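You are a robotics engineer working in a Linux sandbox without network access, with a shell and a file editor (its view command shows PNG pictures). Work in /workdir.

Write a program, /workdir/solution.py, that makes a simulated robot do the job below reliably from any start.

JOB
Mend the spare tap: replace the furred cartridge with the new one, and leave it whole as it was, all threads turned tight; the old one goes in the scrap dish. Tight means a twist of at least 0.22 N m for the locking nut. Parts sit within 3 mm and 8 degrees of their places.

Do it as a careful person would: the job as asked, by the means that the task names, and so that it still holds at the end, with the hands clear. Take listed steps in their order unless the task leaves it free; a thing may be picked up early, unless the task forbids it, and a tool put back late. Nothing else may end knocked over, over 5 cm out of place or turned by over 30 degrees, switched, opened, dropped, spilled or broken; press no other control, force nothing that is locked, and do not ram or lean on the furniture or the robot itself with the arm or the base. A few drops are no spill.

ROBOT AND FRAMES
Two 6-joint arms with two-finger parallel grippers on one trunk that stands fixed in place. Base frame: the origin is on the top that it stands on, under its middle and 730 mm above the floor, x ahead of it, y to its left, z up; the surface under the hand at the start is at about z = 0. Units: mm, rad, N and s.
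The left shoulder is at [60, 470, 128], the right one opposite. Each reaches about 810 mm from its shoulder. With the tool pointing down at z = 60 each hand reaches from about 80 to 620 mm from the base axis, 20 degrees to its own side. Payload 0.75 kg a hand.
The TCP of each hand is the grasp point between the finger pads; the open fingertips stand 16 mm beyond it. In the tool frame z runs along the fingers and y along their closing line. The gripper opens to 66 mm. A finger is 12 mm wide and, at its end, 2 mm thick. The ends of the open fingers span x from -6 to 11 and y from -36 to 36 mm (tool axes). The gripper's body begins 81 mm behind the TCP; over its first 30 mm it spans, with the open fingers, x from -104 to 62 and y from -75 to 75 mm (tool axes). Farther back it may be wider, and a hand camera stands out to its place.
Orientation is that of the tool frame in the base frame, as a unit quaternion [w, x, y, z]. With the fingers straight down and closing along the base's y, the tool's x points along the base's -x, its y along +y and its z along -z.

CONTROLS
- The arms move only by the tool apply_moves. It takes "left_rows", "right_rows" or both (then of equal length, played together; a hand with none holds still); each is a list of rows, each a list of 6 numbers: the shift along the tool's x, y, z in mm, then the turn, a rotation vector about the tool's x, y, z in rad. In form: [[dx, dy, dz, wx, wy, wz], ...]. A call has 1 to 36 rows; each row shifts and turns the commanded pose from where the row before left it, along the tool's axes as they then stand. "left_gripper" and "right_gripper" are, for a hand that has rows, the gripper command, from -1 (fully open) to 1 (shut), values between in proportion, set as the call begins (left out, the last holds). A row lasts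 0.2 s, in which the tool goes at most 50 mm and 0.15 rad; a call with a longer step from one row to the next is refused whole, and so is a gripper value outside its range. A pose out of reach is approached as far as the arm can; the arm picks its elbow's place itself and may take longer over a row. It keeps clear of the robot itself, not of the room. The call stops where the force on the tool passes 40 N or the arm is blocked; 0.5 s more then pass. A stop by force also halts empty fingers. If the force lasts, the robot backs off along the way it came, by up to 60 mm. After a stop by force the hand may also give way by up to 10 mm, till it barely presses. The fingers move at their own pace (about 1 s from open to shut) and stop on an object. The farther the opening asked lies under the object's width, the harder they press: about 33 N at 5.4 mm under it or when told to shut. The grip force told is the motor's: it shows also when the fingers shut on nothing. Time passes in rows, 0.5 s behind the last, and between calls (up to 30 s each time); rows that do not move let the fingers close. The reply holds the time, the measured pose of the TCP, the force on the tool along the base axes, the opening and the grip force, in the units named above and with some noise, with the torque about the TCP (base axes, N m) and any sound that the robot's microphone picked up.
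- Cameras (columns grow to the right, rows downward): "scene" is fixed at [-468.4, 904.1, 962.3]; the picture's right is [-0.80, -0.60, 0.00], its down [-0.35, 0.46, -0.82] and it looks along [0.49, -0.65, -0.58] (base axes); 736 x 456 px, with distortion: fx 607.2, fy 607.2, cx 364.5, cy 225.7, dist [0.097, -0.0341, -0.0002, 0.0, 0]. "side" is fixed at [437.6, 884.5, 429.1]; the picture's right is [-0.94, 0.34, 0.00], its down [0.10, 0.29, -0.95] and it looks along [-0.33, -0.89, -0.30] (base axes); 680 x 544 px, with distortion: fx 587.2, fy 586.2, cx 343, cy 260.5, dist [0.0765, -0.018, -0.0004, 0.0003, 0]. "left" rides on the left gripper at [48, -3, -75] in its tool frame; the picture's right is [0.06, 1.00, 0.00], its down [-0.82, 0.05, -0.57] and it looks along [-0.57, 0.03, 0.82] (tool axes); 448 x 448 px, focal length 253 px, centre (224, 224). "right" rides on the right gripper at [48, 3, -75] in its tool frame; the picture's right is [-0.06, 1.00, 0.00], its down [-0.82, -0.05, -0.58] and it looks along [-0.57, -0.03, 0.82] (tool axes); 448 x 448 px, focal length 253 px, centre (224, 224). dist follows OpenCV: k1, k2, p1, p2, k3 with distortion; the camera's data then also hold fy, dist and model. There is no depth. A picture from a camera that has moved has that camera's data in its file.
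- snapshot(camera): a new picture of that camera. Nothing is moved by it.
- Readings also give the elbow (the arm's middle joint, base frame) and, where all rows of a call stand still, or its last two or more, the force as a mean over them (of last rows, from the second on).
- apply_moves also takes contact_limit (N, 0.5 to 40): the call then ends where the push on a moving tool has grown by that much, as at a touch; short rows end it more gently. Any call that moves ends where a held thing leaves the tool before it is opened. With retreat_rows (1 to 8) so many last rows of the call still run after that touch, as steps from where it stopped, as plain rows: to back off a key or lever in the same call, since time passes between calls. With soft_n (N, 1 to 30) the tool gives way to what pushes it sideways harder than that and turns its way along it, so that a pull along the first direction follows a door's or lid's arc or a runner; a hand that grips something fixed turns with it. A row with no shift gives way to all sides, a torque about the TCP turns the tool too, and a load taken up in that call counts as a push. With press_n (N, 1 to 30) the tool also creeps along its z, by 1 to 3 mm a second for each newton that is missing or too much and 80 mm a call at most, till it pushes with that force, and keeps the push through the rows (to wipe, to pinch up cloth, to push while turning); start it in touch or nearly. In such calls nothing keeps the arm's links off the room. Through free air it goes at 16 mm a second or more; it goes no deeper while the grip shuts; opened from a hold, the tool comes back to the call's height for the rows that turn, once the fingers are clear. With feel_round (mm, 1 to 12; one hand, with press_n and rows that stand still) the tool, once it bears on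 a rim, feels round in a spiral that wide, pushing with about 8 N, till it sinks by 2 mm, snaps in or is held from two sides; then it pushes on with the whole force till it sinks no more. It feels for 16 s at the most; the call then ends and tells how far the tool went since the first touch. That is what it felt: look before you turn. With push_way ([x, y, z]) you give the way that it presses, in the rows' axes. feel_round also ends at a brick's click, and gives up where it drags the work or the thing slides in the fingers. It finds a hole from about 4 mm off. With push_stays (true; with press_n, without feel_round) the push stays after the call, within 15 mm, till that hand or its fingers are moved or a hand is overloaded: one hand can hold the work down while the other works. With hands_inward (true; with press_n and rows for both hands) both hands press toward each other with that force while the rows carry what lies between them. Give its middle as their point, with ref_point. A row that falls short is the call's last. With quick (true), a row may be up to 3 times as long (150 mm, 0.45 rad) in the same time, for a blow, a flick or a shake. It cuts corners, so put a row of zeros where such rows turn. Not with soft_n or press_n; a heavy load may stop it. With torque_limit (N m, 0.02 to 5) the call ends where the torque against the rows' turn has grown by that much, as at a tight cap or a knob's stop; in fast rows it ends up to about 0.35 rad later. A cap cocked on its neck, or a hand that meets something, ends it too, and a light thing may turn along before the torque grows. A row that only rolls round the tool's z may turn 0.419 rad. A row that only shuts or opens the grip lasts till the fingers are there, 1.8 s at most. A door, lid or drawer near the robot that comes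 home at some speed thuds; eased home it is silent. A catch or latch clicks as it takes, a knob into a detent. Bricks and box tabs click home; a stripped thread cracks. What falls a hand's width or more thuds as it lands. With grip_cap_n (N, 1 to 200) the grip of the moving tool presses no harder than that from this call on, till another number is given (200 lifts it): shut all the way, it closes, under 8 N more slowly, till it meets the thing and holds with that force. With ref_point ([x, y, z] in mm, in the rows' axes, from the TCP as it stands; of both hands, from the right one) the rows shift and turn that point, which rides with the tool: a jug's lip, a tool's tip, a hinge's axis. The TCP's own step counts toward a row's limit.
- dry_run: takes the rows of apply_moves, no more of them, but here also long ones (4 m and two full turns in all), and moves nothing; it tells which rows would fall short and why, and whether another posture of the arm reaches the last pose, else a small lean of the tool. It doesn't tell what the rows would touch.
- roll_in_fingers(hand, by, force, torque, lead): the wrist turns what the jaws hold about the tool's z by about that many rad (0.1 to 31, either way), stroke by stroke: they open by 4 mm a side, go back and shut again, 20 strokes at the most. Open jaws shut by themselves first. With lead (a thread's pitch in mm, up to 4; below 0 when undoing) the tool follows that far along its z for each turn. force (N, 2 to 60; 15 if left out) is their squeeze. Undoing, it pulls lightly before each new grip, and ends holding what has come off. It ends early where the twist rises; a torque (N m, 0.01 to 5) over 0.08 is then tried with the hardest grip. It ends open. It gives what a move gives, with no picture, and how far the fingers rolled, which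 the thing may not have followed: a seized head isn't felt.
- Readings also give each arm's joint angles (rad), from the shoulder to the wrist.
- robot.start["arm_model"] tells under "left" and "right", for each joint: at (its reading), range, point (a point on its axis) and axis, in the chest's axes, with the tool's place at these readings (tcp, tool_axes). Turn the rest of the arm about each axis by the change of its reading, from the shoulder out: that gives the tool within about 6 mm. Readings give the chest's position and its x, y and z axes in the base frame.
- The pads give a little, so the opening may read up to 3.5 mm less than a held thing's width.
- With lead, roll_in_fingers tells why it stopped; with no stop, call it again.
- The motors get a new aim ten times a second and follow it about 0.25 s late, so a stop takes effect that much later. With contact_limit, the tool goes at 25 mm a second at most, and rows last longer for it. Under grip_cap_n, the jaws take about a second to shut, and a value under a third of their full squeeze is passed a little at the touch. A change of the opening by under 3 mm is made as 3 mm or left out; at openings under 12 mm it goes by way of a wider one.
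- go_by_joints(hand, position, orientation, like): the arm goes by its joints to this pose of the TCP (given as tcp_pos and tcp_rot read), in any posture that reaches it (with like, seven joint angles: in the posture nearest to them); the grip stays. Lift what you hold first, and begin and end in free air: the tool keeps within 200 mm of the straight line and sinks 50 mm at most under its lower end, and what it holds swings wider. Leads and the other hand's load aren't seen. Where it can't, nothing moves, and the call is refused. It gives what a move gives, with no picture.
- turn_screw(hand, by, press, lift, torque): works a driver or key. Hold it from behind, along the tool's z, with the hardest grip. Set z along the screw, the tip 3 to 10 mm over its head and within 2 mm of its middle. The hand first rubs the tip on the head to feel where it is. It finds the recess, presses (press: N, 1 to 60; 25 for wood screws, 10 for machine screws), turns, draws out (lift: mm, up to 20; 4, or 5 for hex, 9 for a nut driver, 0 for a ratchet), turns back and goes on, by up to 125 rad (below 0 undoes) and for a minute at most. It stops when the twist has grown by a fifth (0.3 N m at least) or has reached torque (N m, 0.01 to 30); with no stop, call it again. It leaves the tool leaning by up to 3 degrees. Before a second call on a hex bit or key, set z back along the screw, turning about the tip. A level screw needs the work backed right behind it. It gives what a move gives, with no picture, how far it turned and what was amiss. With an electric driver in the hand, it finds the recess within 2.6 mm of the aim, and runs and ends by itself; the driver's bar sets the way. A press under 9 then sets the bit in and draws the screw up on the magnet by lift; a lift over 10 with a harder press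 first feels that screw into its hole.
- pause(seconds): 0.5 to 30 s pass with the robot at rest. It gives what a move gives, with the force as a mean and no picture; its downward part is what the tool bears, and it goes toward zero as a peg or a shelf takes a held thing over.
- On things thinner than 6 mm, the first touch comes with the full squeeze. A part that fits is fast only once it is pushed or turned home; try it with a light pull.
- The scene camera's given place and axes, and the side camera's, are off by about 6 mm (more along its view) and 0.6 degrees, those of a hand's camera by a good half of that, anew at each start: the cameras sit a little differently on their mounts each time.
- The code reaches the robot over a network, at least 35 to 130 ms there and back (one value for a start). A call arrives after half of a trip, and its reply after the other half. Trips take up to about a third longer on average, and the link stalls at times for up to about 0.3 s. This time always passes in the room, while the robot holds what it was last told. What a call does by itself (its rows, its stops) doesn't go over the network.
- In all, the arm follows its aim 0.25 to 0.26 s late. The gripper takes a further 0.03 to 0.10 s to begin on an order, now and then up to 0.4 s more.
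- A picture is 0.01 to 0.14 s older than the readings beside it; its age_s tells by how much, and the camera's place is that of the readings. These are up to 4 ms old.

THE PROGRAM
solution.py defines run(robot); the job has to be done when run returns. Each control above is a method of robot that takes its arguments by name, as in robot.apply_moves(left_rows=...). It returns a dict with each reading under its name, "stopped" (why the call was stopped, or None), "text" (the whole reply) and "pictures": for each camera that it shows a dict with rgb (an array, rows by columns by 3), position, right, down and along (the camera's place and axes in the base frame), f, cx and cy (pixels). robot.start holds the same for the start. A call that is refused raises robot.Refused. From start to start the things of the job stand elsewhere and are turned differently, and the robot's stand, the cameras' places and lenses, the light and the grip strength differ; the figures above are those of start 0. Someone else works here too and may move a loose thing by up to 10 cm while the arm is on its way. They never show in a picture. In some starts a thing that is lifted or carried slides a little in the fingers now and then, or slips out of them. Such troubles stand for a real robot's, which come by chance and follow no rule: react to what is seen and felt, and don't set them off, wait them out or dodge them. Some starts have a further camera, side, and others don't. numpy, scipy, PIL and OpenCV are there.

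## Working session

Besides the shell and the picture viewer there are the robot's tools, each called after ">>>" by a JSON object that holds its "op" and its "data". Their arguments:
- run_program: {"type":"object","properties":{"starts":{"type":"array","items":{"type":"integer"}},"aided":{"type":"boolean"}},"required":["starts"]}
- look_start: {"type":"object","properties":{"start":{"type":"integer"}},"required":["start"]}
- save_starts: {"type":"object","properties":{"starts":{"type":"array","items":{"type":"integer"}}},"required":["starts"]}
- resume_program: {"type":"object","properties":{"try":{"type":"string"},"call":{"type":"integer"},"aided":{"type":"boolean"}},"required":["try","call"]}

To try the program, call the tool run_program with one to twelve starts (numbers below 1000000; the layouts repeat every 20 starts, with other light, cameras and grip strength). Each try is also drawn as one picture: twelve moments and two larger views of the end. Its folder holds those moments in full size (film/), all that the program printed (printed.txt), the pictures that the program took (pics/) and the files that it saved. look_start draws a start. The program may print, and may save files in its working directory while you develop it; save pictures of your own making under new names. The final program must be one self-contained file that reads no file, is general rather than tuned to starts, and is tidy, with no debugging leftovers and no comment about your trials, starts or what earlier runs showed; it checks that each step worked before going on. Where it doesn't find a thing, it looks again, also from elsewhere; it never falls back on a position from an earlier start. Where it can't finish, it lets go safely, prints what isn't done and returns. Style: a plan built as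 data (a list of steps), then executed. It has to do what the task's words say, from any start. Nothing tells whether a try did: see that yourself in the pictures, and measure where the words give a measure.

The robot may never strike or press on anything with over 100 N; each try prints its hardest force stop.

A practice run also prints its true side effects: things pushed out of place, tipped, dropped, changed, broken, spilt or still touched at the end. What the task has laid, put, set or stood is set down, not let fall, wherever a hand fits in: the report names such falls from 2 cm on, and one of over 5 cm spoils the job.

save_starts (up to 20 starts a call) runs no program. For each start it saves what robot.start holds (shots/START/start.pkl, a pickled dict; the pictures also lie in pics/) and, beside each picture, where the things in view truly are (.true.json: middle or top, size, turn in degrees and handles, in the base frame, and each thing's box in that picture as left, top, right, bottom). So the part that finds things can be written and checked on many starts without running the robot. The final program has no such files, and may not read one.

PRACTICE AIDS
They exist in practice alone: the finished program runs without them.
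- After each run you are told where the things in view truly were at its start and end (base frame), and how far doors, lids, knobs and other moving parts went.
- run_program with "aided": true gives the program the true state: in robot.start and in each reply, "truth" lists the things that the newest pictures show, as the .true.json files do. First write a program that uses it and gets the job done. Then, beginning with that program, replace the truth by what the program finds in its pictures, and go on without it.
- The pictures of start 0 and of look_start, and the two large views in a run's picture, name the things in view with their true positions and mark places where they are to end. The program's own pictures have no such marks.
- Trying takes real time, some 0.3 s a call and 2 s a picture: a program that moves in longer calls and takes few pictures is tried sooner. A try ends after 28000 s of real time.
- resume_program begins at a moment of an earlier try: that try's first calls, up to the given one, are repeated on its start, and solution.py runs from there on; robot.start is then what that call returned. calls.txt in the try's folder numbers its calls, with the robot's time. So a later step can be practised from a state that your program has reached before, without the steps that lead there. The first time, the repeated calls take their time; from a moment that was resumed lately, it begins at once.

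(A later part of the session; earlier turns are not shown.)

```bash
cd /workdir && wc -l src/*.py && cat src/a_base.py src/b_arm.py
```

```text
   99 src/a_base.py
  315 src/b_arm.py
  225 src/c_survey.py
   95 src/d_parts.py
  208 src/e_sight.py
  217 src/f_bench.py
  571 src/g_job.py
   42 src/h_plan.py
 1772 total
"""Mend the spare tap: strip it, swap its cartridge and build it up again.

Lengths are in mm and angles in rad. The hands' cameras first calibrate the arms on the edges of
the board and of the tap's base plate; every part is then looked at before it is gripped or fitted.
"""
from dataclasses import dataclass
from functools import cache
from itertools import islice, product

import cv2
import numpy as np
from numpy import pi, radians
from numpy.linalg import norm
from scipy.ndimage import gaussian_filter1d
from scipy.spatial.distance import cdist
from scipy.spatial.transform import Rotation

UP = np.array([0.0, 0.0, 1.0])


class Trouble(Exception):
    """An action did not come out as it should."""


# ---------------------------------------------------------------- geometry

def expm(turn):
    return cv2.Rodrigues(np.asarray(turn, float))[0]


def logm(R):
    return Rotation.from_matrix(R).as_rotvec()


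def rot_z(angle):
    return expm(angle * UP)


def down(yaw):
    """The tool pointing straight down, its camera looking along the heading `yaw`."""
    return rot_z(yaw) @ np.diag([-1.0, 1.0, -1.0])


def wrap(angle):
    return (angle + pi) % (2 * pi) - pi


def unit(v):
    return v / np.maximum(norm(v, axis=-1, keepdims=True), 1e-9)


def heading(v):
    return np.arctan2(v[1], v[0])


def at_height(p, z):
    return np.array([p[0], p[1], z], float)


def nearest_rotation(M):
    u, _, v = np.linalg.svd(M)
    return u @ v


def frames(axes, toward):
    """Orientations whose z is `axes` and whose x points to the side of `toward`."""
    x = unit(toward - axes * np.sum(toward * axes, -1, keepdims=True))
    return np.stack([x, np.cross(axes, x), axes], -1)


def placed(place, points):
    """Points of a thing that stands at place = (x, y, yaw), in the base frame."""
    return np.asarray(points, float) @ rot_z(place[2]).T + at_height(place, 0)


def span(reach, step):
    return np.arange(-int(reach / step), int(reach / step) + 1) * step


def lattice(*axes):
    return np.stack(np.meshgrid(*axes, indexing="ij"), -1).reshape(-1, len(axes))


def robust_fit(misses, x, mean, sigma, scale, rounds=6):
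    """Least squares with a Cauchy loss and a Gaussian prior; misses(x) gives residuals, weights."""
    x, eye = np.array(x, float), np.eye(len(x))
    for _ in range(rounds):
        r, weight = misses(x)
        J = np.array([(misses(x + 1e-3 * sigma * e)[0] - r) / 1e-3 for e in eye]).T
        d = np.zeros(len(x))
        for _ in range(6):
            w = weight / (scale ** 2 + (r + J @ d) ** 2)
            d = -np.linalg.solve(J.T @ (J * w[:, None]) + eye, J.T @ (w * r) + (x - mean) / sigma)
        x += d * sigma
        if np.abs(J @ d).max(initial=0) < 0.05:
            break
    return x


# ---------------------------------------------------------------- the arms

JOINTS = [0, 1, 3, 4, 5, 6]
FINGERTIPS = 16.0
ELBOW_LIMIT = -500.0  # least y of an elbow: a wall stands beside the right shoulder
CAMERA_MOUNTS = {"left": ([48.0, -2.8, -74.7], [-0.48996, -0.46196, 1.45941]),
                 "right": ([48.0, 2.8, -74.7], [-0.46880, -0.49822, 1.57424])}


class Chain:
    """Forward and inverse kinematics of one arm."""

    def __init__(self, model, chest):
        self.rest = np.array(model["at"])[JOINTS]
        self.points = np.array(model["point"])[JOINTS] + chest
        self.axes = unit(np.array(model["axis"])[JOINTS])
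        self.range = np.array(model["range"])[JOINTS]
        self.tcp = np.array(model["tcp"]) + chest
        self.tool = nearest_rotation(np.array(model["tool_axes"]).T)

    def state(self, q):
        """The tool's position and orientation, and the joints' axes and points."""
        R, t, axes, points = np.eye(3), np.zeros(3), [], []
        for axis, point, turn in zip(self.axes, self.points, q - self.rest):
            axes.append(R @ axis)
            points.append(R @ point + t)
            M = expm(axes[-1] * turn)
            R, t = M @ R, M @ (t - points[-1]) + points[-1]
        return R @ self.tcp + t, R @ self.tool, np.array(axes), np.array(points)

    def pose(self, q):
        return self.state(q)[:2]

    def linearised(self, q):
        p, R, axes, points = self.state(q)
        return p, R, np.vstack([np.cross(axes, p - points).T, axes.T])

    def joints(self, p, R, seed):
        """The joint angles near `seed` for a pose, and whether they reach it."""
        q = np.array(seed, float)
        offset = self.pose(q)[1].T @ R
        q[5] += np.arctan2(offset[1, 0], offset[0, 0]) * np.sign(self.axes[5] @ self.tool[:, 2])
        for _ in range(40):
            at, turned, J = self.linearised(q)
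            miss = np.r_[p - at, 200 * logm(R @ turned.T)]
            if norm(miss) < 2e-3:
                break
            J[3:] *= 200
            d = np.linalg.solve(J.T @ J + np.eye(6), J.T @ miss)
            q += d * min(1, 0.3 / np.abs(d).max())
            q[2] = max(q[2], 0.02)
        q[5] = wrap(q[5])
        return q, norm(miss) < 0.1


@dataclass(eq=False)
class Camera:
    p: np.ndarray
    R: np.ndarray
    f: float
    centre: np.ndarray

    def project(self, points):
        d = (np.asarray(points, float) - self.p) @ self.R
        return d[..., :2] / np.maximum(d[..., 2:], 1) * self.f + self.centre

    def ray(self, pixels):
        xy = (np.asarray(pixels, float) - self.centre) / self.f
        return np.concatenate([xy, np.ones_like(xy[..., :1])], -1) @ self.R.T

    def on_plane(self, pixels, point, normal=UP):
        d = self.ray(pixels)
        return self.p + d * ((point - self.p) @ normal / (d @ normal))[..., None]


@dataclass(eq=False)
class Shot:
    """A picture of a hand's camera, with the joint angles and the opening at which it was taken."""
    arm: "Arm"
    rgb: np.ndarray
    f: float
    centre: np.ndarray
    q: np.ndarray
    gap: float

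    def camera(self, errors=None):
        errors = self.arm.errors if errors is None else errors
        p, R = self.arm.pose_at(self.q, errors)
        seat, turn = self.arm.mount
        return Camera(p + R @ (seat + errors[6:9]), R @ expm(errors[9:12]) @ turn, self.f, self.centre)


class Arm:
    """One arm, steered in calibrated coordinates with its joints' sag and friction fed forward.

    errors holds six joint offsets, the camera's shift and turn on its mount, and the base's shift.
    lag holds each joint's sag and half its dead band, both learnt while the arm moves.
    grasp holds the foot and the orientation of the held part, in the tool frame.
    hang is how far the fingers, or the part that they hold, may reach under the TCP.
    ajar is the opening from which the fingers were last shut.
    """
    SAG = np.array([0, -18, -7, 0, 1, 0]) * 1e-3
    BAND = np.array([2.6, 17, 7.5, 2.4, 3.5, 2.3]) * 1e-3
    STILL = np.array([0.6, 0.6, 0.8, 2, 1.5, 2]) * 1e-3
    OPENING = 66.0

    def __init__(self, robot, name):
        self.robot, self.name = robot, name
        chest = np.round(robot.start["chest position"][2]) * UP
        self.chain = Chain(robot.start["arm_model"][name], chest)
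        self.shoulder = self.chain.points[1]
        self.mount = np.array(CAMERA_MOUNTS[name][0]), expm(CAMERA_MOUNTS[name][1])
        self.errors = np.zeros(15)
        self.bias, self.biases = np.zeros(6), []
        self.lag = np.c_[self.SAG, self.BAND]
        self.doubt = np.array([np.diag([b / 2 + 1e-3, b / 4 + 5e-4]) ** 2 for b in self.BAND])
        self.heard = ""
        self.held, self.grasp, self.hang = None, None, FINGERTIPS
        self.ajar = self.OPENING
        self.read(robot.start)
        self.aim = self.chain.pose(self.q)

    def read(self, reply):
        """Take in a reply; the joint angles are sharpened with the tool's reported pose."""
        w, x, y, z = reply[self.name + "_tcp_rot"]
        q = np.array(reply[self.name + "_joint angles"])[JOINTS]
        p, R, J = self.chain.linearised(q)
        weight = np.repeat([1 / 0.15, 1 / 8e-4], 3)
        turn = logm(Rotation.from_quat([x, y, z, w]).as_matrix() @ R.T)
        miss, J = np.r_[reply[self.name + "_tcp_pos"] - p, turn] * weight, J * weight[:, None]
        self.q = q + self.bias + np.linalg.solve(J.T @ J + np.eye(6) / 7e-4 ** 2, J.T @ miss)
        self.force = np.array(reply[self.name + "_ft_force"])
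        self.twist = reply[self.name + "_moment"][2]
        self.gap = reply[self.name + "_finger_gap"]
        self.heard += str(reply.get("heard") or "")
        self.time = reply["time"]  #D
        if reply.get("heard"): dbg("   heard", reply["heard"], reply["time"])  #D

    def pose_at(self, q, errors=None):
        errors = self.errors if errors is None else errors
        p, R = self.chain.pose(q + errors[:6])
        return p + errors[12:], R

    @property
    def p(self):
        return self.pose_at(self.q)[0]

    @property
    def R(self):
        return self.pose_at(self.q)[1]

    def hold(self, part, tcp, grip, hang):
        """Note that a part is held, with the tool's pose given in that part's frame."""
        self.held, self.grasp, self.hang = part, (-tcp @ grip, grip.T), hang
        part.where = "hand"

    def release(self, gap):
        self.held, self.hang = None, FINGERTIPS
        self.open_to(gap)

    def holding(self, foot, R):
        """The tool's pose that brings the held part to a pose."""
        tool = R @ self.grasp[1].T
        return foot - tool @ self.grasp[0], tool

    def solve(self, p, R, seed=None):
        """Joint angles for a pose, or None where it is out of reach."""
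        seed = self.q if seed is None else seed
        q, reached = self.chain.joints(p - self.errors[12:], R, seed + self.errors[:6])
        q -= self.errors[:6]
        low, high = self.chain.range.T
        return q if reached and (q > low + 0.04).all() and (q < high - 0.04).all() else None

    def elbow_room(self, q):
        return self.chain.state(q)[3][2, 1] - ELBOW_LIMIT

    def solve_near(self, p, R, seed=None):
        """As `solve`, with the pose moved away from the shoulder as far as keeps the elbow off the wall."""
        q = self.solve(p, R, seed)
        if q is None or self.elbow_room(q) >= 0:
            return q
        return self.solve(p - 2 * self.elbow_room(q) * unit(at_height(p - self.shoulder, 0)), R, seed)

    def ease(self, p, R, exact=True):
        """How easily a pose is reached: 1 with elbow and wrist well bent, 0 or less at a limit."""
        q = self.solve(p, R)
        if q is None or abs(q[5]) > self.chain.range[5, 1] - 0.1:
            return -1.0
        wall = self.elbow_room(q) + 35 * (not exact)
        return min((q[2] - 0.4) / 0.35, (2.8 - q[2]) / 0.2, (q[4] - 0.3) / 0.4, wall / 15, 1.0)

    def send(self, rows, **options):
        try:
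            reply = self.robot.apply_moves(**{self.name + "_rows": rows}, **options)
        except self.robot.Refused as refusal:
            raise Trouble(f"a move was refused: {refusal}") from refusal
        self.read(reply)
        stopped = reply["stopped"]
        if stopped:
            dbg("STOP", stopped, self.time)  #D
            self.aim = self.chain.pose(self.q - self.bias)
            if "torque_limit" not in options or "torque" not in stopped:
                raise Trouble(stopped)
        return bool(stopped)

    def play(self, aims, **options):
        """Lead the motors through a list of joint aims. True if a torque limit cut that short."""
        poses = [self.aim]
        for q in aims:
            (p0, R0), (p, R) = poses[-1], self.chain.pose(q)
            turn = logm(R0.T @ R)
            n = int(max(norm(p - p0) / 48, norm(turn) / 0.145)) + 1
            poses += [(p0 + (p - p0) * k / n, R0 @ expm(turn * k / n)) for k in range(1, n + 1)]
        rows = [np.r_[R0.T @ (p - p0), logm(R0.T @ R)].tolist() for (p0, R0), (p, R) in zip(poses, poses[1:])]
        for first in range(0, len(rows), 36):
            self.aim = poses[min(first + 36, len(rows))]
            if self.send(rows[first:first + 36], **options):
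                return True
        return False

    def path(self, start, p, R, pace, turn_pace=0.13):
        """Joint angles from the posture `start` to a pose, along a line that bends only to keep the elbow in."""
        goal = self.solve_near(p, R, start)
        if goal is None:
            raise Trouble("a pose is out of reach")
        (p0, R0), (p, R) = self.pose_at(start), self.pose_at(goal)
        turn = max(norm(logm(R @ R0.T)), abs(goal[5] - start[5]))
        n = int(max(norm(p - p0) / pace, turn / turn_pace)) + 1
        shares = np.arange(1, n) / n
        if norm(p - p0) / n > 8:
            shares = np.r_[shares, 1 - 0.4 / n, 1 - 0.12 / n]
        postures = []
        for share in shares:
            seed = start + share * (goal - start)
            q = self.solve_near(p0 + share * (p - p0), self.pose_at(seed)[1], seed)
            postures.append(seed if q is None else q)
        return postures + [goal]

    def step(self, p, R, pace=30, via=(), learn=True):
        """One move along straight lines, each joint leaning into its friction. Gives the pose that was aimed at."""
        postures = [self.q]
        for pose in (*via, (p, R)):
            postures += self.path(postures[-1], *pose, pace)
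        anchor, way, aims = self.q.copy(), np.zeros(6), []
        for q in postures[1:]:
            moving = np.abs(q - anchor) > self.STILL
            way[moving], anchor[moving] = np.sign(q - anchor)[moving], q[moving]
            aims.append(q + self.lag[:, 0] + way * self.lag[:, 1])
        self.play(aims + aims[-1:] * 2 + [postures[-1] + self.lag[:, 0]])
        distance = np.abs(postures[-1] - postures[0])[1:5].sum()
        log_step(self, postures, aims, way, learn)  #D
        for j, doubt in enumerate(self.doubt):
            doubt += np.diag([(1.3 * distance * self.BAND[j]) ** 2 + 1e-7, 1e-8])
            if way[j] and learn:
                H = np.array([1, way[j]])
                gain = doubt @ H / (H @ doubt @ H + 1.2e-3 ** 2)
                self.lag[j] += gain * (aims[-1][j] - self.q[j] - H @ self.lag[j])
                doubt -= np.outer(gain, H @ doubt)
                excess = self.lag[j, 1] - np.clip(self.lag[j, 1], 0.7 * self.BAND[j], 1.4 * self.BAND[j])
                self.lag[j] += excess * np.array([way[j], -1])
        return self.pose_at(postures[-1])

    def go(self, p, R, within=3.0, pace=30, via=()):
        """Move through free air to a pose, correcting till it is met. Height counts for half."""
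        for leeway in (25, 20, 15, 12, 10):
            (p, R), via = self.step(p, R, pace, via), ()
            miss = norm((p - self.p) * [1, 1, 0.5])
            dbg(self.name[0], "t", self.time, "lee", leeway, "to", p, "e", p - self.p, np.degrees(logm(R @ self.R.T)), "F", self.force, "gap", self.gap)  #D
            if miss > within + leeway:
                raise Trouble(f"the {self.name} hand is held up")
            if miss < within and norm(logm(R @ self.R.T)) < 0.01 * within:
                return

    def bear(self, give):
        """Bear up or down as a spring would that is stretched by `give` mm; 0 makes the arm limp."""
        lever = self.chain.linearised(self.q)[2][2]
        friction = np.clip(lever / 100, -1, 1) * self.lag[:, 1] * np.clip(give / 2, -1, 1)
        push = friction + give * lever / (lever @ lever)
        shares = (0.3, 0.6, 0.85, 1, 1) if abs(give) > 2 else (1,)
        self.play([self.q + self.lag[:, 0] + share * push for share in shares])
        dbg("bear", give, "at", self.p, "F", self.force, "gap", self.gap)  #D

    def roll(self, angle, pace=0.4, **options):
        """Roll the tool, counterclockwise as seen from above. True if a torque limit ended that."""
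        n = int(abs(angle) / pace) + 1
        for rows in np.array_split(np.arange(n), n // 37 + 1):
            self.aim = self.aim[0], self.aim[1] @ rot_z(-angle * len(rows) / n)
            if self.send([[0.0] * 5 + [-angle / n]] * len(rows), **options):
                return True
        return False

    def open_to(self, gap):
        self.ajar = gap or self.ajar
        self.send([[0.0] * 6] * 2, **{self.name + "_gripper": 1 - 2 * min(gap / self.OPENING, 1)})

    def shut(self):
        self.open_to(0)
        dbg("shut", self.gap, "p", self.p, "F", self.force)  #D

    def look(self):
        """A picture. Its camera's place, which is steadier than the readings, trims their bias."""
        reply = self.robot.snapshot(camera=self.name)
        picture = reply["pictures"][self.name]
        R = nearest_rotation(np.c_[picture["right"], picture["down"], picture["along"]]) @ self.mount[1].T
        q = self.chain.joints(picture["position"] - R @ self.mount[0], R, self.q)[0]
        self.biases.append(q - self.q + self.bias)
        change = np.median(self.biases, axis=0) - self.bias
        self.bias, self.q = self.bias + change, self.q + change
        self.lag[:, 0] -= change
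        centre = np.array([picture["cx"], picture["cy"]]) - 0.5
        shot = Shot(self, picture["rgb"], picture["f"], centre, q, self.gap)
        log_shot(shot, reply)  #D
        return shot
```

```bash
cd /workdir && cat src/c_survey.py src/d_parts.py
```

```text
# ---------------------------------------------------------------- the board and the tap's plate

# Boxes as (x0, x1, y0, y1, z0, z1). The tap's frame has its origin on its axis and y along its spout.
PLATE = (-60.0, 60.0, -75.0, 85.0, 15.0, 28.0)
BOARD = (-125.0, 125.0, -310.0, 310.0, 0.0, 13.5)
BOARD_TOP = 15.0
DISH = (-45.0, 45.0, -55.0, 55.0, 19.0, 37.0)
LEVER_DOTS = np.array([[-3.55, 6.0, 24.0], [3.55, 6.0, 24.0]])
LEVER_SEAT, LEVER_TOP = 161.0, 185.0
WOOD, RED = 0.1, 0.8


def sample(image, pixels, border=cv2.BORDER_REPLICATE):
    pixels = pixels.astype(np.float32)
    return cv2.remap(image, pixels[..., 0], pixels[..., 1], cv2.INTER_LINEAR, borderMode=border)


def warmth(rgb):
    """How much redder than green a colour is: wood is warm, the plate and the table are not."""
    return np.log((rgb[..., 0] + 3.0) / (rgb[..., 1] + 3.0))


def unhidden(shot):
    """Mask of the picture without the hand's own fingers."""
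    p, R = shot.arm.pose_at(shot.q)
    camera, mask = shot.camera(), np.ones(shot.rgb.shape[:2], np.uint8)
    for side in (-1, 1):
        inner = shot.gap / 2 - 1
        corners = [(x, side * (inner + dy), z) for x0, x1, width, z in ((-8, 13, 5, 18), (-22, 24, 34, -50))
                   for x in (x0, x1) for dy in (0, width)]
        cv2.fillConvexPoly(mask, cv2.convexHull(camera.project(p + np.array(corners) @ R.T).astype(np.int32)), 0)
    return mask


def visible(shot, points, mask=None):
    """Which of these points lie within the picture and clear of the fingers."""
    camera, mask = shot.camera(), unhidden(shot) if mask is None else mask
    pixels = camera.project(points)
    inside = (pixels > 3).all(-1) & (pixels < np.array(mask.shape[::-1]) - 4).all(-1)
    inside &= (points - camera.p) @ camera.R[:, 2] > 20
    column, row = np.moveaxis(np.where(inside[..., None], pixels, 0).astype(int), -1, 0)
    return inside & (mask[row, column] > 0)


def find_rectangle(shots, box, limit, polarity, yaw=None):
    """Coarse place (x, y, yaw) of a box whose warmth is over (+1) or under (-1) a limit, unlike its ground's."""
    yaws = radians(np.arange(-90, 90, 2)) if yaw is None else yaw + radians(span(30, 2))
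    cell, rim = 3.0, 12.0
    xs, ys = np.arange(-60, 560, cell), np.arange(-600, 600, cell)
    grid = lattice(xs, ys, [box[5]]).reshape(len(xs), len(ys), 3)
    evidence = np.zeros(grid.shape[:2], np.float32)
    for shot in shots:
        warm = warmth(sample(shot.rgb.astype(np.float32), shot.camera().project(grid)))
        evidence += np.clip((warm - limit) / 0.12, -1, 1) * visible(shot, grid)
    evidence = polarity * np.clip(evidence, -1, 1)
    half = np.array([box[1] - box[0], box[3] - box[2]]) / 2
    steps = span(norm(half + rim), cell)
    offsets = lattice(steps, steps).reshape(len(steps), len(steps), 2)
    best = (-np.inf, None)
    for yaw in yaws:
        beyond = (np.abs(offsets @ rot_z(yaw)[:2, :2]) - half).max(-1)
        inside, outside = (cv2.filter2D(evidence, -1, strip / strip.sum(), borderType=cv2.BORDER_CONSTANT)
                           for strip in ((beyond <= 0) & (beyond > -2 * rim), (beyond > 0) & (beyond < rim)))
        score = np.minimum(inside, -outside) + 0.1 * (inside - outside)
        i, j = np.unravel_index(score.argmax(), score.shape)
        if score[i, j] > best[0]:
            middle = rot_z(yaw) @ [(box[0] + box[1]) / 2, (box[2] + box[3]) / 2, 0]
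            best = (score[i, j], np.r_[(grid[i, j] - middle)[:2], yaw])
    dbg("rectangle", best)  #D
    return best[1] if best[0] > 0.38 else None


def outlines(tap, board, eye):
    """Ends and outward normals of the plate's and the board's outlines, as seen from `eye`."""
    starts, ends, normals = [], [], []
    for (x0, x1, y0, y1, z0, z1), place in ((PLATE, tap), (BOARD, board)):
        corners = placed(place, [(x0, y0, 0), (x1, y0, 0), (x1, y1, 0), (x0, y1, 0)])
        outward = np.array([(0, -1, 0), (1, 0, 0), (0, 1, 0), (-1, 0, 0)]) @ rot_z(place[2]).T
        level = np.where(np.sum((eye - corners) * outward, 1) > 0, z0, z1)[:, None] * UP
        starts.append(corners + level)
        ends.append(np.roll(corners, -1, 0) + level)
        normals.append(outward)
    return np.vstack(starts), np.vstack(ends), np.vstack(normals)


def find_edges(shot, tap, board, reach):
    """Rows of (outline's number, column, row) where wood ends, within `reach` pixels of the outlines."""
    camera, image, mask = shot.camera(), shot.rgb.astype(np.float32), unhidden(shot)
    spots = placed(tap, lattice(span(150, 10), span(250, 10), [BOARD_TOP]))
    warm = warmth(sample(image, camera.project(spots)[None]))[0][visible(shot, spots, mask)]
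    wood = np.median(warm[warm > WOOD]) if (warm > WOOD).any() else 0.3
    across, found = np.arange(-reach - 5, reach + 5.01, 0.5), [np.zeros((0, 3))]
    for number, (a, b, outward) in enumerate(zip(*outlines(tap, board, camera.p))):
        on_plate = number < 4
        points = a + np.arange(5, norm(b - a) - 4, 3 if on_plate else 6)[:, None] * unit(b - a)
        points = points[visible(shot, points, mask)]
        if not len(points):
            continue
        pixels = camera.project(points)
        along = unit(camera.project(points + unit(b - a)) - pixels)
        normal = np.c_[along[:, 1], -along[:, 0]]
        to_wood = camera.project(points + (outward if on_plate else -outward)) - pixels
        normal *= np.sign(np.sum(to_wood * normal, 1))[:, None]
        lines = pixels[:, None] + across[:, None] * normal[:, None]
        profile = np.mean([sample(image, lines + k * along[:, None]) for k in (-1.5, -0.5, 0.5, 1.5)], 0)
        rise = gaussian_filter1d(profile[..., 0] - profile[..., 1], 2.0, axis=1, order=1)
        smooth = gaussian_filter1d(profile, 2.0, axis=1)
        warm = warmth(smooth) - wood
        cold = (warm < -0.17) & (warm > -0.75) & (smooth[..., 1] < 245) & (sample(mask, lines) > 0)
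        valid = np.roll(np.abs(warm) < 0.16, -7, 1) & np.roll(cold, 7, 1)
        valid[:, :10] = valid[:, -10:] = False
        rows, k = np.arange(len(points)), np.where(valid, rise, 0).argmax(1)
        before, peak, after = rise[rows, k - 1], rise[rows, k], rise[rows, k + 1]
        good = valid[rows, k] & (peak > 0.6) & (peak >= before) & (peak >= after)
        shift = across[k] + 0.25 * (before - after) / np.minimum(before - 2 * peak + after, -1e-6)
        found.append(np.c_[np.full(len(points), number), pixels + shift[:, None] * normal][good])
    return np.vstack(found)


def edge_misses(camera, tap, board, edges):
    a, b, _ = outlines(tap, board, camera.p)
    lines = np.cross(a - camera.p, b - camera.p) @ camera.R
    lines = (lines / norm(lines[:, :2], axis=1, keepdims=True))[edges[:, 0].astype(int)]
    return np.sum(lines[:, :2] * (edges[:, 1:] - camera.centre), 1) + lines[:, 2] * camera.f


def find_dots(shot, near, reach, axis=UP):
    """Pixels of the lever's red and blue dot within `reach` mm of the point `near`, or None."""
    camera = shot.camera()
    scale = camera.f / ((near - camera.p) @ camera.R[:, 2])
    image = cv2.GaussianBlur(shot.rgb.astype(np.float32), (0, 0), 0.7)
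    size = int(8 * scale) | 1
    found = []
    for own, others in ((0, [1, 2]), (2, [0, 1])):
        tint = image[..., own] - image[..., others].max(-1)
        tint = cv2.morphologyEx(np.maximum(tint, -10), cv2.MORPH_TOPHAT, np.ones((size, size), np.uint8))
        count, labels, stats, centres = cv2.connectedComponentsWithStats((tint > 28).astype(np.uint8))
        blobs = []
        for k in range(1, count):
            area = stats[k, 4]
            if 3 < area / scale ** 2 < 45 and area > 0.5 * stats[k, 2] * stats[k, 3] \
                    and norm(centres[k] - camera.project(near)) < reach * scale:
                inside = cv2.dilate((labels == k).astype(np.uint8), np.ones((5, 5))) > 0
                weight = np.clip(tint[inside] - 0.3 * tint[inside].max(), 0, None)
                blobs.append((tint[inside].max(), weight @ np.argwhere(inside)[:, ::-1] / weight.sum()))
        found.append(blobs)
    pairs = [(min(r, b), np.array([red, blue])) for r, red in found[0] for b, blue in found[1]
             if 5.5 < norm(np.subtract(*camera.on_plane([red, blue], near, axis))) < 9]
    return max(pairs, key=lambda pair: pair[0])[1] if pairs else None


class Survey:
    """Fits the arms' errors, and the places of the tap and the board, to the edges in pictures."""
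    ERROR_SIGMA = np.array([0.015, 0.01, 0.01, 0.05, 0.03, 0.03] + [3.0] * 3 + [0.006] * 3 + [3.0, 3.0, 2.0])
    FREE = np.array([30.0, 30.0, 0.1])

    def __init__(self, tap):
        self.tap, self.board = tap, np.array([-1e4, 0, 0])  # the board stays out of sight till it is found
        self.views = []

    def add(self, shot):
        """Refine the fit by a picture of the whole tap. Tells whether that picture fits well."""
        view = {"shot": shot, "dots": find_dots(shot, at_height(self.tap, LEVER_TOP), 45)}
        self.views.append(view)
        for reach in (40, 20, 8, 3):
            view["edges"] = find_edges(shot, self.tap, self.board, reach)
            self.fit(shot.arm, max(0.3, reach / 10))
        misses = np.abs(edge_misses(shot.camera(), self.tap, self.board, view["edges"]))
        dots = shot.camera().project(placed(self.tap, LEVER_DOTS + LEVER_SEAT * UP))
        dbg("survey", len(misses), (view["edges"][:, 0] < 4).sum(), "med %.2f" % np.median(misses), None if view["dots"] is None else (shot.camera().project(placed(self.tap, LEVER_DOTS + LEVER_SEAT * UP)) - view["dots"]).ravel(), "dq", np.degrees(shot.arm.errors[:6]), shot.arm.errors[6:9], np.degrees(shot.arm.errors[9:12]), shot.arm.errors[12:], "tap", self.tap * [1, 1, 57.3], self.board * [1, 1, 57.3])  #D
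        if (misses < 0.6).sum() < 30 or view["dots"] is not None and np.abs(dots - view["dots"]).max() > 5:
            self.views.pop()
            self.fit(shot.arm, 0.3)
            return False
        return True

    def add_board(self):
        """Find the board in the pictures so far, and take its edges into the fit."""
        shots = [view["shot"] for view in self.views]
        self.board = find_rectangle(shots, BOARD, WOOD / 2, 1)
        if self.board is None:
            raise Trouble("the board is not to be seen")
        for reach in (20, 8, 3):
            for view in self.views:
                view["edges"] = find_edges(view["shot"], self.tap, self.board, reach)
            self.fit(shots[0].arm, max(0.3, reach / 10))
        dbg("board", self.board * [1, 1, 57.3], self.tap * [1, 1, 57.3])  #D

    def follow(self, shot):
        """Place the tap anew by its plate's edges in one picture. Tells whether they show clearly."""
        camera, tap = shot.camera(), self.tap
        for reach in (12, 3):
            edges = find_edges(shot, tap, self.board, reach)
            edges = edges[edges[:, 0] < 4]
            tap = robust_fit(lambda x: (edge_misses(camera, x, self.board, edges), 0.1),
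                             tap, self.tap, np.array([3, 3, 0.03]), reach / 8)
        clear = (np.abs(edge_misses(camera, tap, self.board, edges)) < 1).sum() >= 20
        dbg("follow", len(edges), (np.abs(edge_misses(camera, tap, self.board, edges)) < 1).sum(), (tap - self.tap) * [1, 1, 57.3])  #D
        if clear:
            self.tap = tap
        return clear

    def fit(self, arm, scale):
        """The first arm's pictures place the tap and the board; the other arm is fitted to those."""
        views = [view for view in self.views if view["shot"].arm is arm]
        first = len(views) == len(self.views)

        def misses(x):
            found, weights = [np.zeros(0)], [np.zeros(0)]
            for view in views:
                camera = view["shot"].camera(x[:15])
                found.append(edge_misses(camera, x[15:18], x[18:], view["edges"]))
                weights.append(np.full(len(view["edges"]), 0.1))
                if view["dots"] is not None:
                    dots = camera.project(placed(x[15:18], LEVER_DOTS + LEVER_SEAT * UP))
                    found.append((dots - view["dots"]).ravel())
                    weights.append(np.full(4, 0.5))
            return np.concatenate(found), np.concatenate(weights)

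        places = np.r_[self.tap, self.board]
        sigma = np.r_[self.ERROR_SIGMA, np.tile(self.FREE, 2) * (1 if first else 1e-5)]
        x = robust_fit(misses, np.r_[arm.errors, places], np.r_[np.zeros(15), places], sigma, scale)
        arm.errors, self.tap, self.board = x[:15], x[15:18], x[18:]


# ---------------------------------------------------------------- the parts

@dataclass(eq=False)
class Part:
    """A round part. Its frame has its origin in its foot, and is the tap's frame when it is seated.

    seat: its foot's height on the tap; entry: the foot's height where it begins to fit closely;
    hold: the TCP's height over its foot; grips: the tool's orientations on it, the best first;
    profile: the corners (radius, height) of its section; rings: its edges from above, as `outline` takes them;
    marks: such rings on its surface, each with its colour; pad: the radius and height at which it is pressed.
    It is on the "tap", on the "board", in the "dish", in the "hand", "askew" or "lost".
    """
    name: str
    radius: float
    height: float
    seat: float
    entry: float
    hold: float
    joint: str
    grips: list
    profile: tuple
    rings: list
    marks: list
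    pad: tuple = None
    handle: float = 0.0
    ribbed: bool = False

    def __post_init__(self):
        self.where, self.foot, self.R = "tap", self.seat * UP, np.eye(3)

    @property
    def opening(self):
        return min(2 * self.radius + 19, Arm.OPENING)

    @property
    def narrow_opening(self):
        return 2 * self.radius + 12

    @property
    def yaw(self):
        return heading(self.R[:, 0])

    @property
    def middle(self):
        return self.foot + self.R[:, 2] * self.height / 2

    @property
    def wall(self):
        """The height of the middle of its widest stretch."""
        return np.mean([z for radius, z in self.profile if radius > self.radius - 0.5])

    @property
    def sides(self):
        """All yaws (degrees) at which the fingers can close on it."""
        return [side + off for side in (-90, 90) for off in (0, 30, -30)] if self.handle else range(0, 360, 15)


ANY_SIDE = (0, 30, -30, 60, -60, 90, -90, 135, -135, 180)
NECK_RINGS = [(18.5, 131.5, 180), (15.5, 131.0, 180), (25.0, 120.0, 110)]
NECK_TOP = 131.0
HANDLE_EDGES = lattice((-11.0, 11.0), np.arange(28, 84, 3), (19.0,))
RIB = lattice((-14.8, -18.0), (-2.3, 2.3), (13.0, 34.0))


def grips(yaws, lean=0):
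    return [down(radians(yaw)) @ expm([0, -radians(lean), 0]) for yaw in yaws]


def cartridge(name, colour):
    rib_in_view = grips((30, -30, 15, -15, 0, 40, -40), lean=15) + grips((0, 15, -15, 30, -30, 40, -40))
    profile = ((15, 0), (15, 37), (11, 37.5), (11, 41.5), (4.7, 42), (4.7, 61))
    rings = [(3.75, 62, 180), (4.75, 60.5, 180), (4.6, 42, 90), (10.75, 41.5, 140), (11, 37.5, 100), (14.75, 37, 130),
             (15, 0, 80)]
    marks = [(4.5, 53, 180, "brass"), (12, 20, 70, colour)]
    return Part(name, 15.0, 62.0, 111.0, 131.0, 41.0, "key", rib_in_view, profile, rings, marks)


def make_parts():
    """The parts, in the order in which they come off, and the new cartridge, which has yet to be found."""
    new = cartridge("new cartridge", "blue")
    new.ribbed, new.where, new.foot = True, "lost", None
    parts = [Part("lever", 21.0, 24.0, LEVER_SEAT, 173.0, 19.5, "push", grips((-90, 90)),
                  profile=((6.5, 0), (21, 0), (21, 21), (18.4, 24)), rings=[],
                  marks=[(12, 12, 180, "grey")], pad=(13, 24.5), handle=88.0),
             Part("dome", 25.5, 42.0, 119.0, 151.0, 33.0, "push", grips((0, 90, -90, 180, 45, -45, 135, -135)),
                  profile=((23.5, 0), (25.7, 0), (25.7, 34), (24.5, 37.5), (12, 41.7)),
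                  rings=[(24.5, 37.5, 180), (12, 41.7, 180), (26.2, 33, 90), (26, 0, 70)],
                  marks=[(15, 21, 180, "grey")], pad=(18, 40)),
             Part("nut", 22.5, 27.0, 123.0, 149.0, 23.5, "thread", grips(ANY_SIDE),
                  profile=((19.5, 0), (22.6, 0), (22.6, 26.5), (11.5, 26.5)),
                  rings=[(22.75, 26.5, 180), (11.5, 26.2, 180), (22.7, 0, 70)], marks=[(19, 13, 180, "brass")]),
             cartridge("old cartridge", "brown"), new]
    return {part.name: part for part in parts}
```

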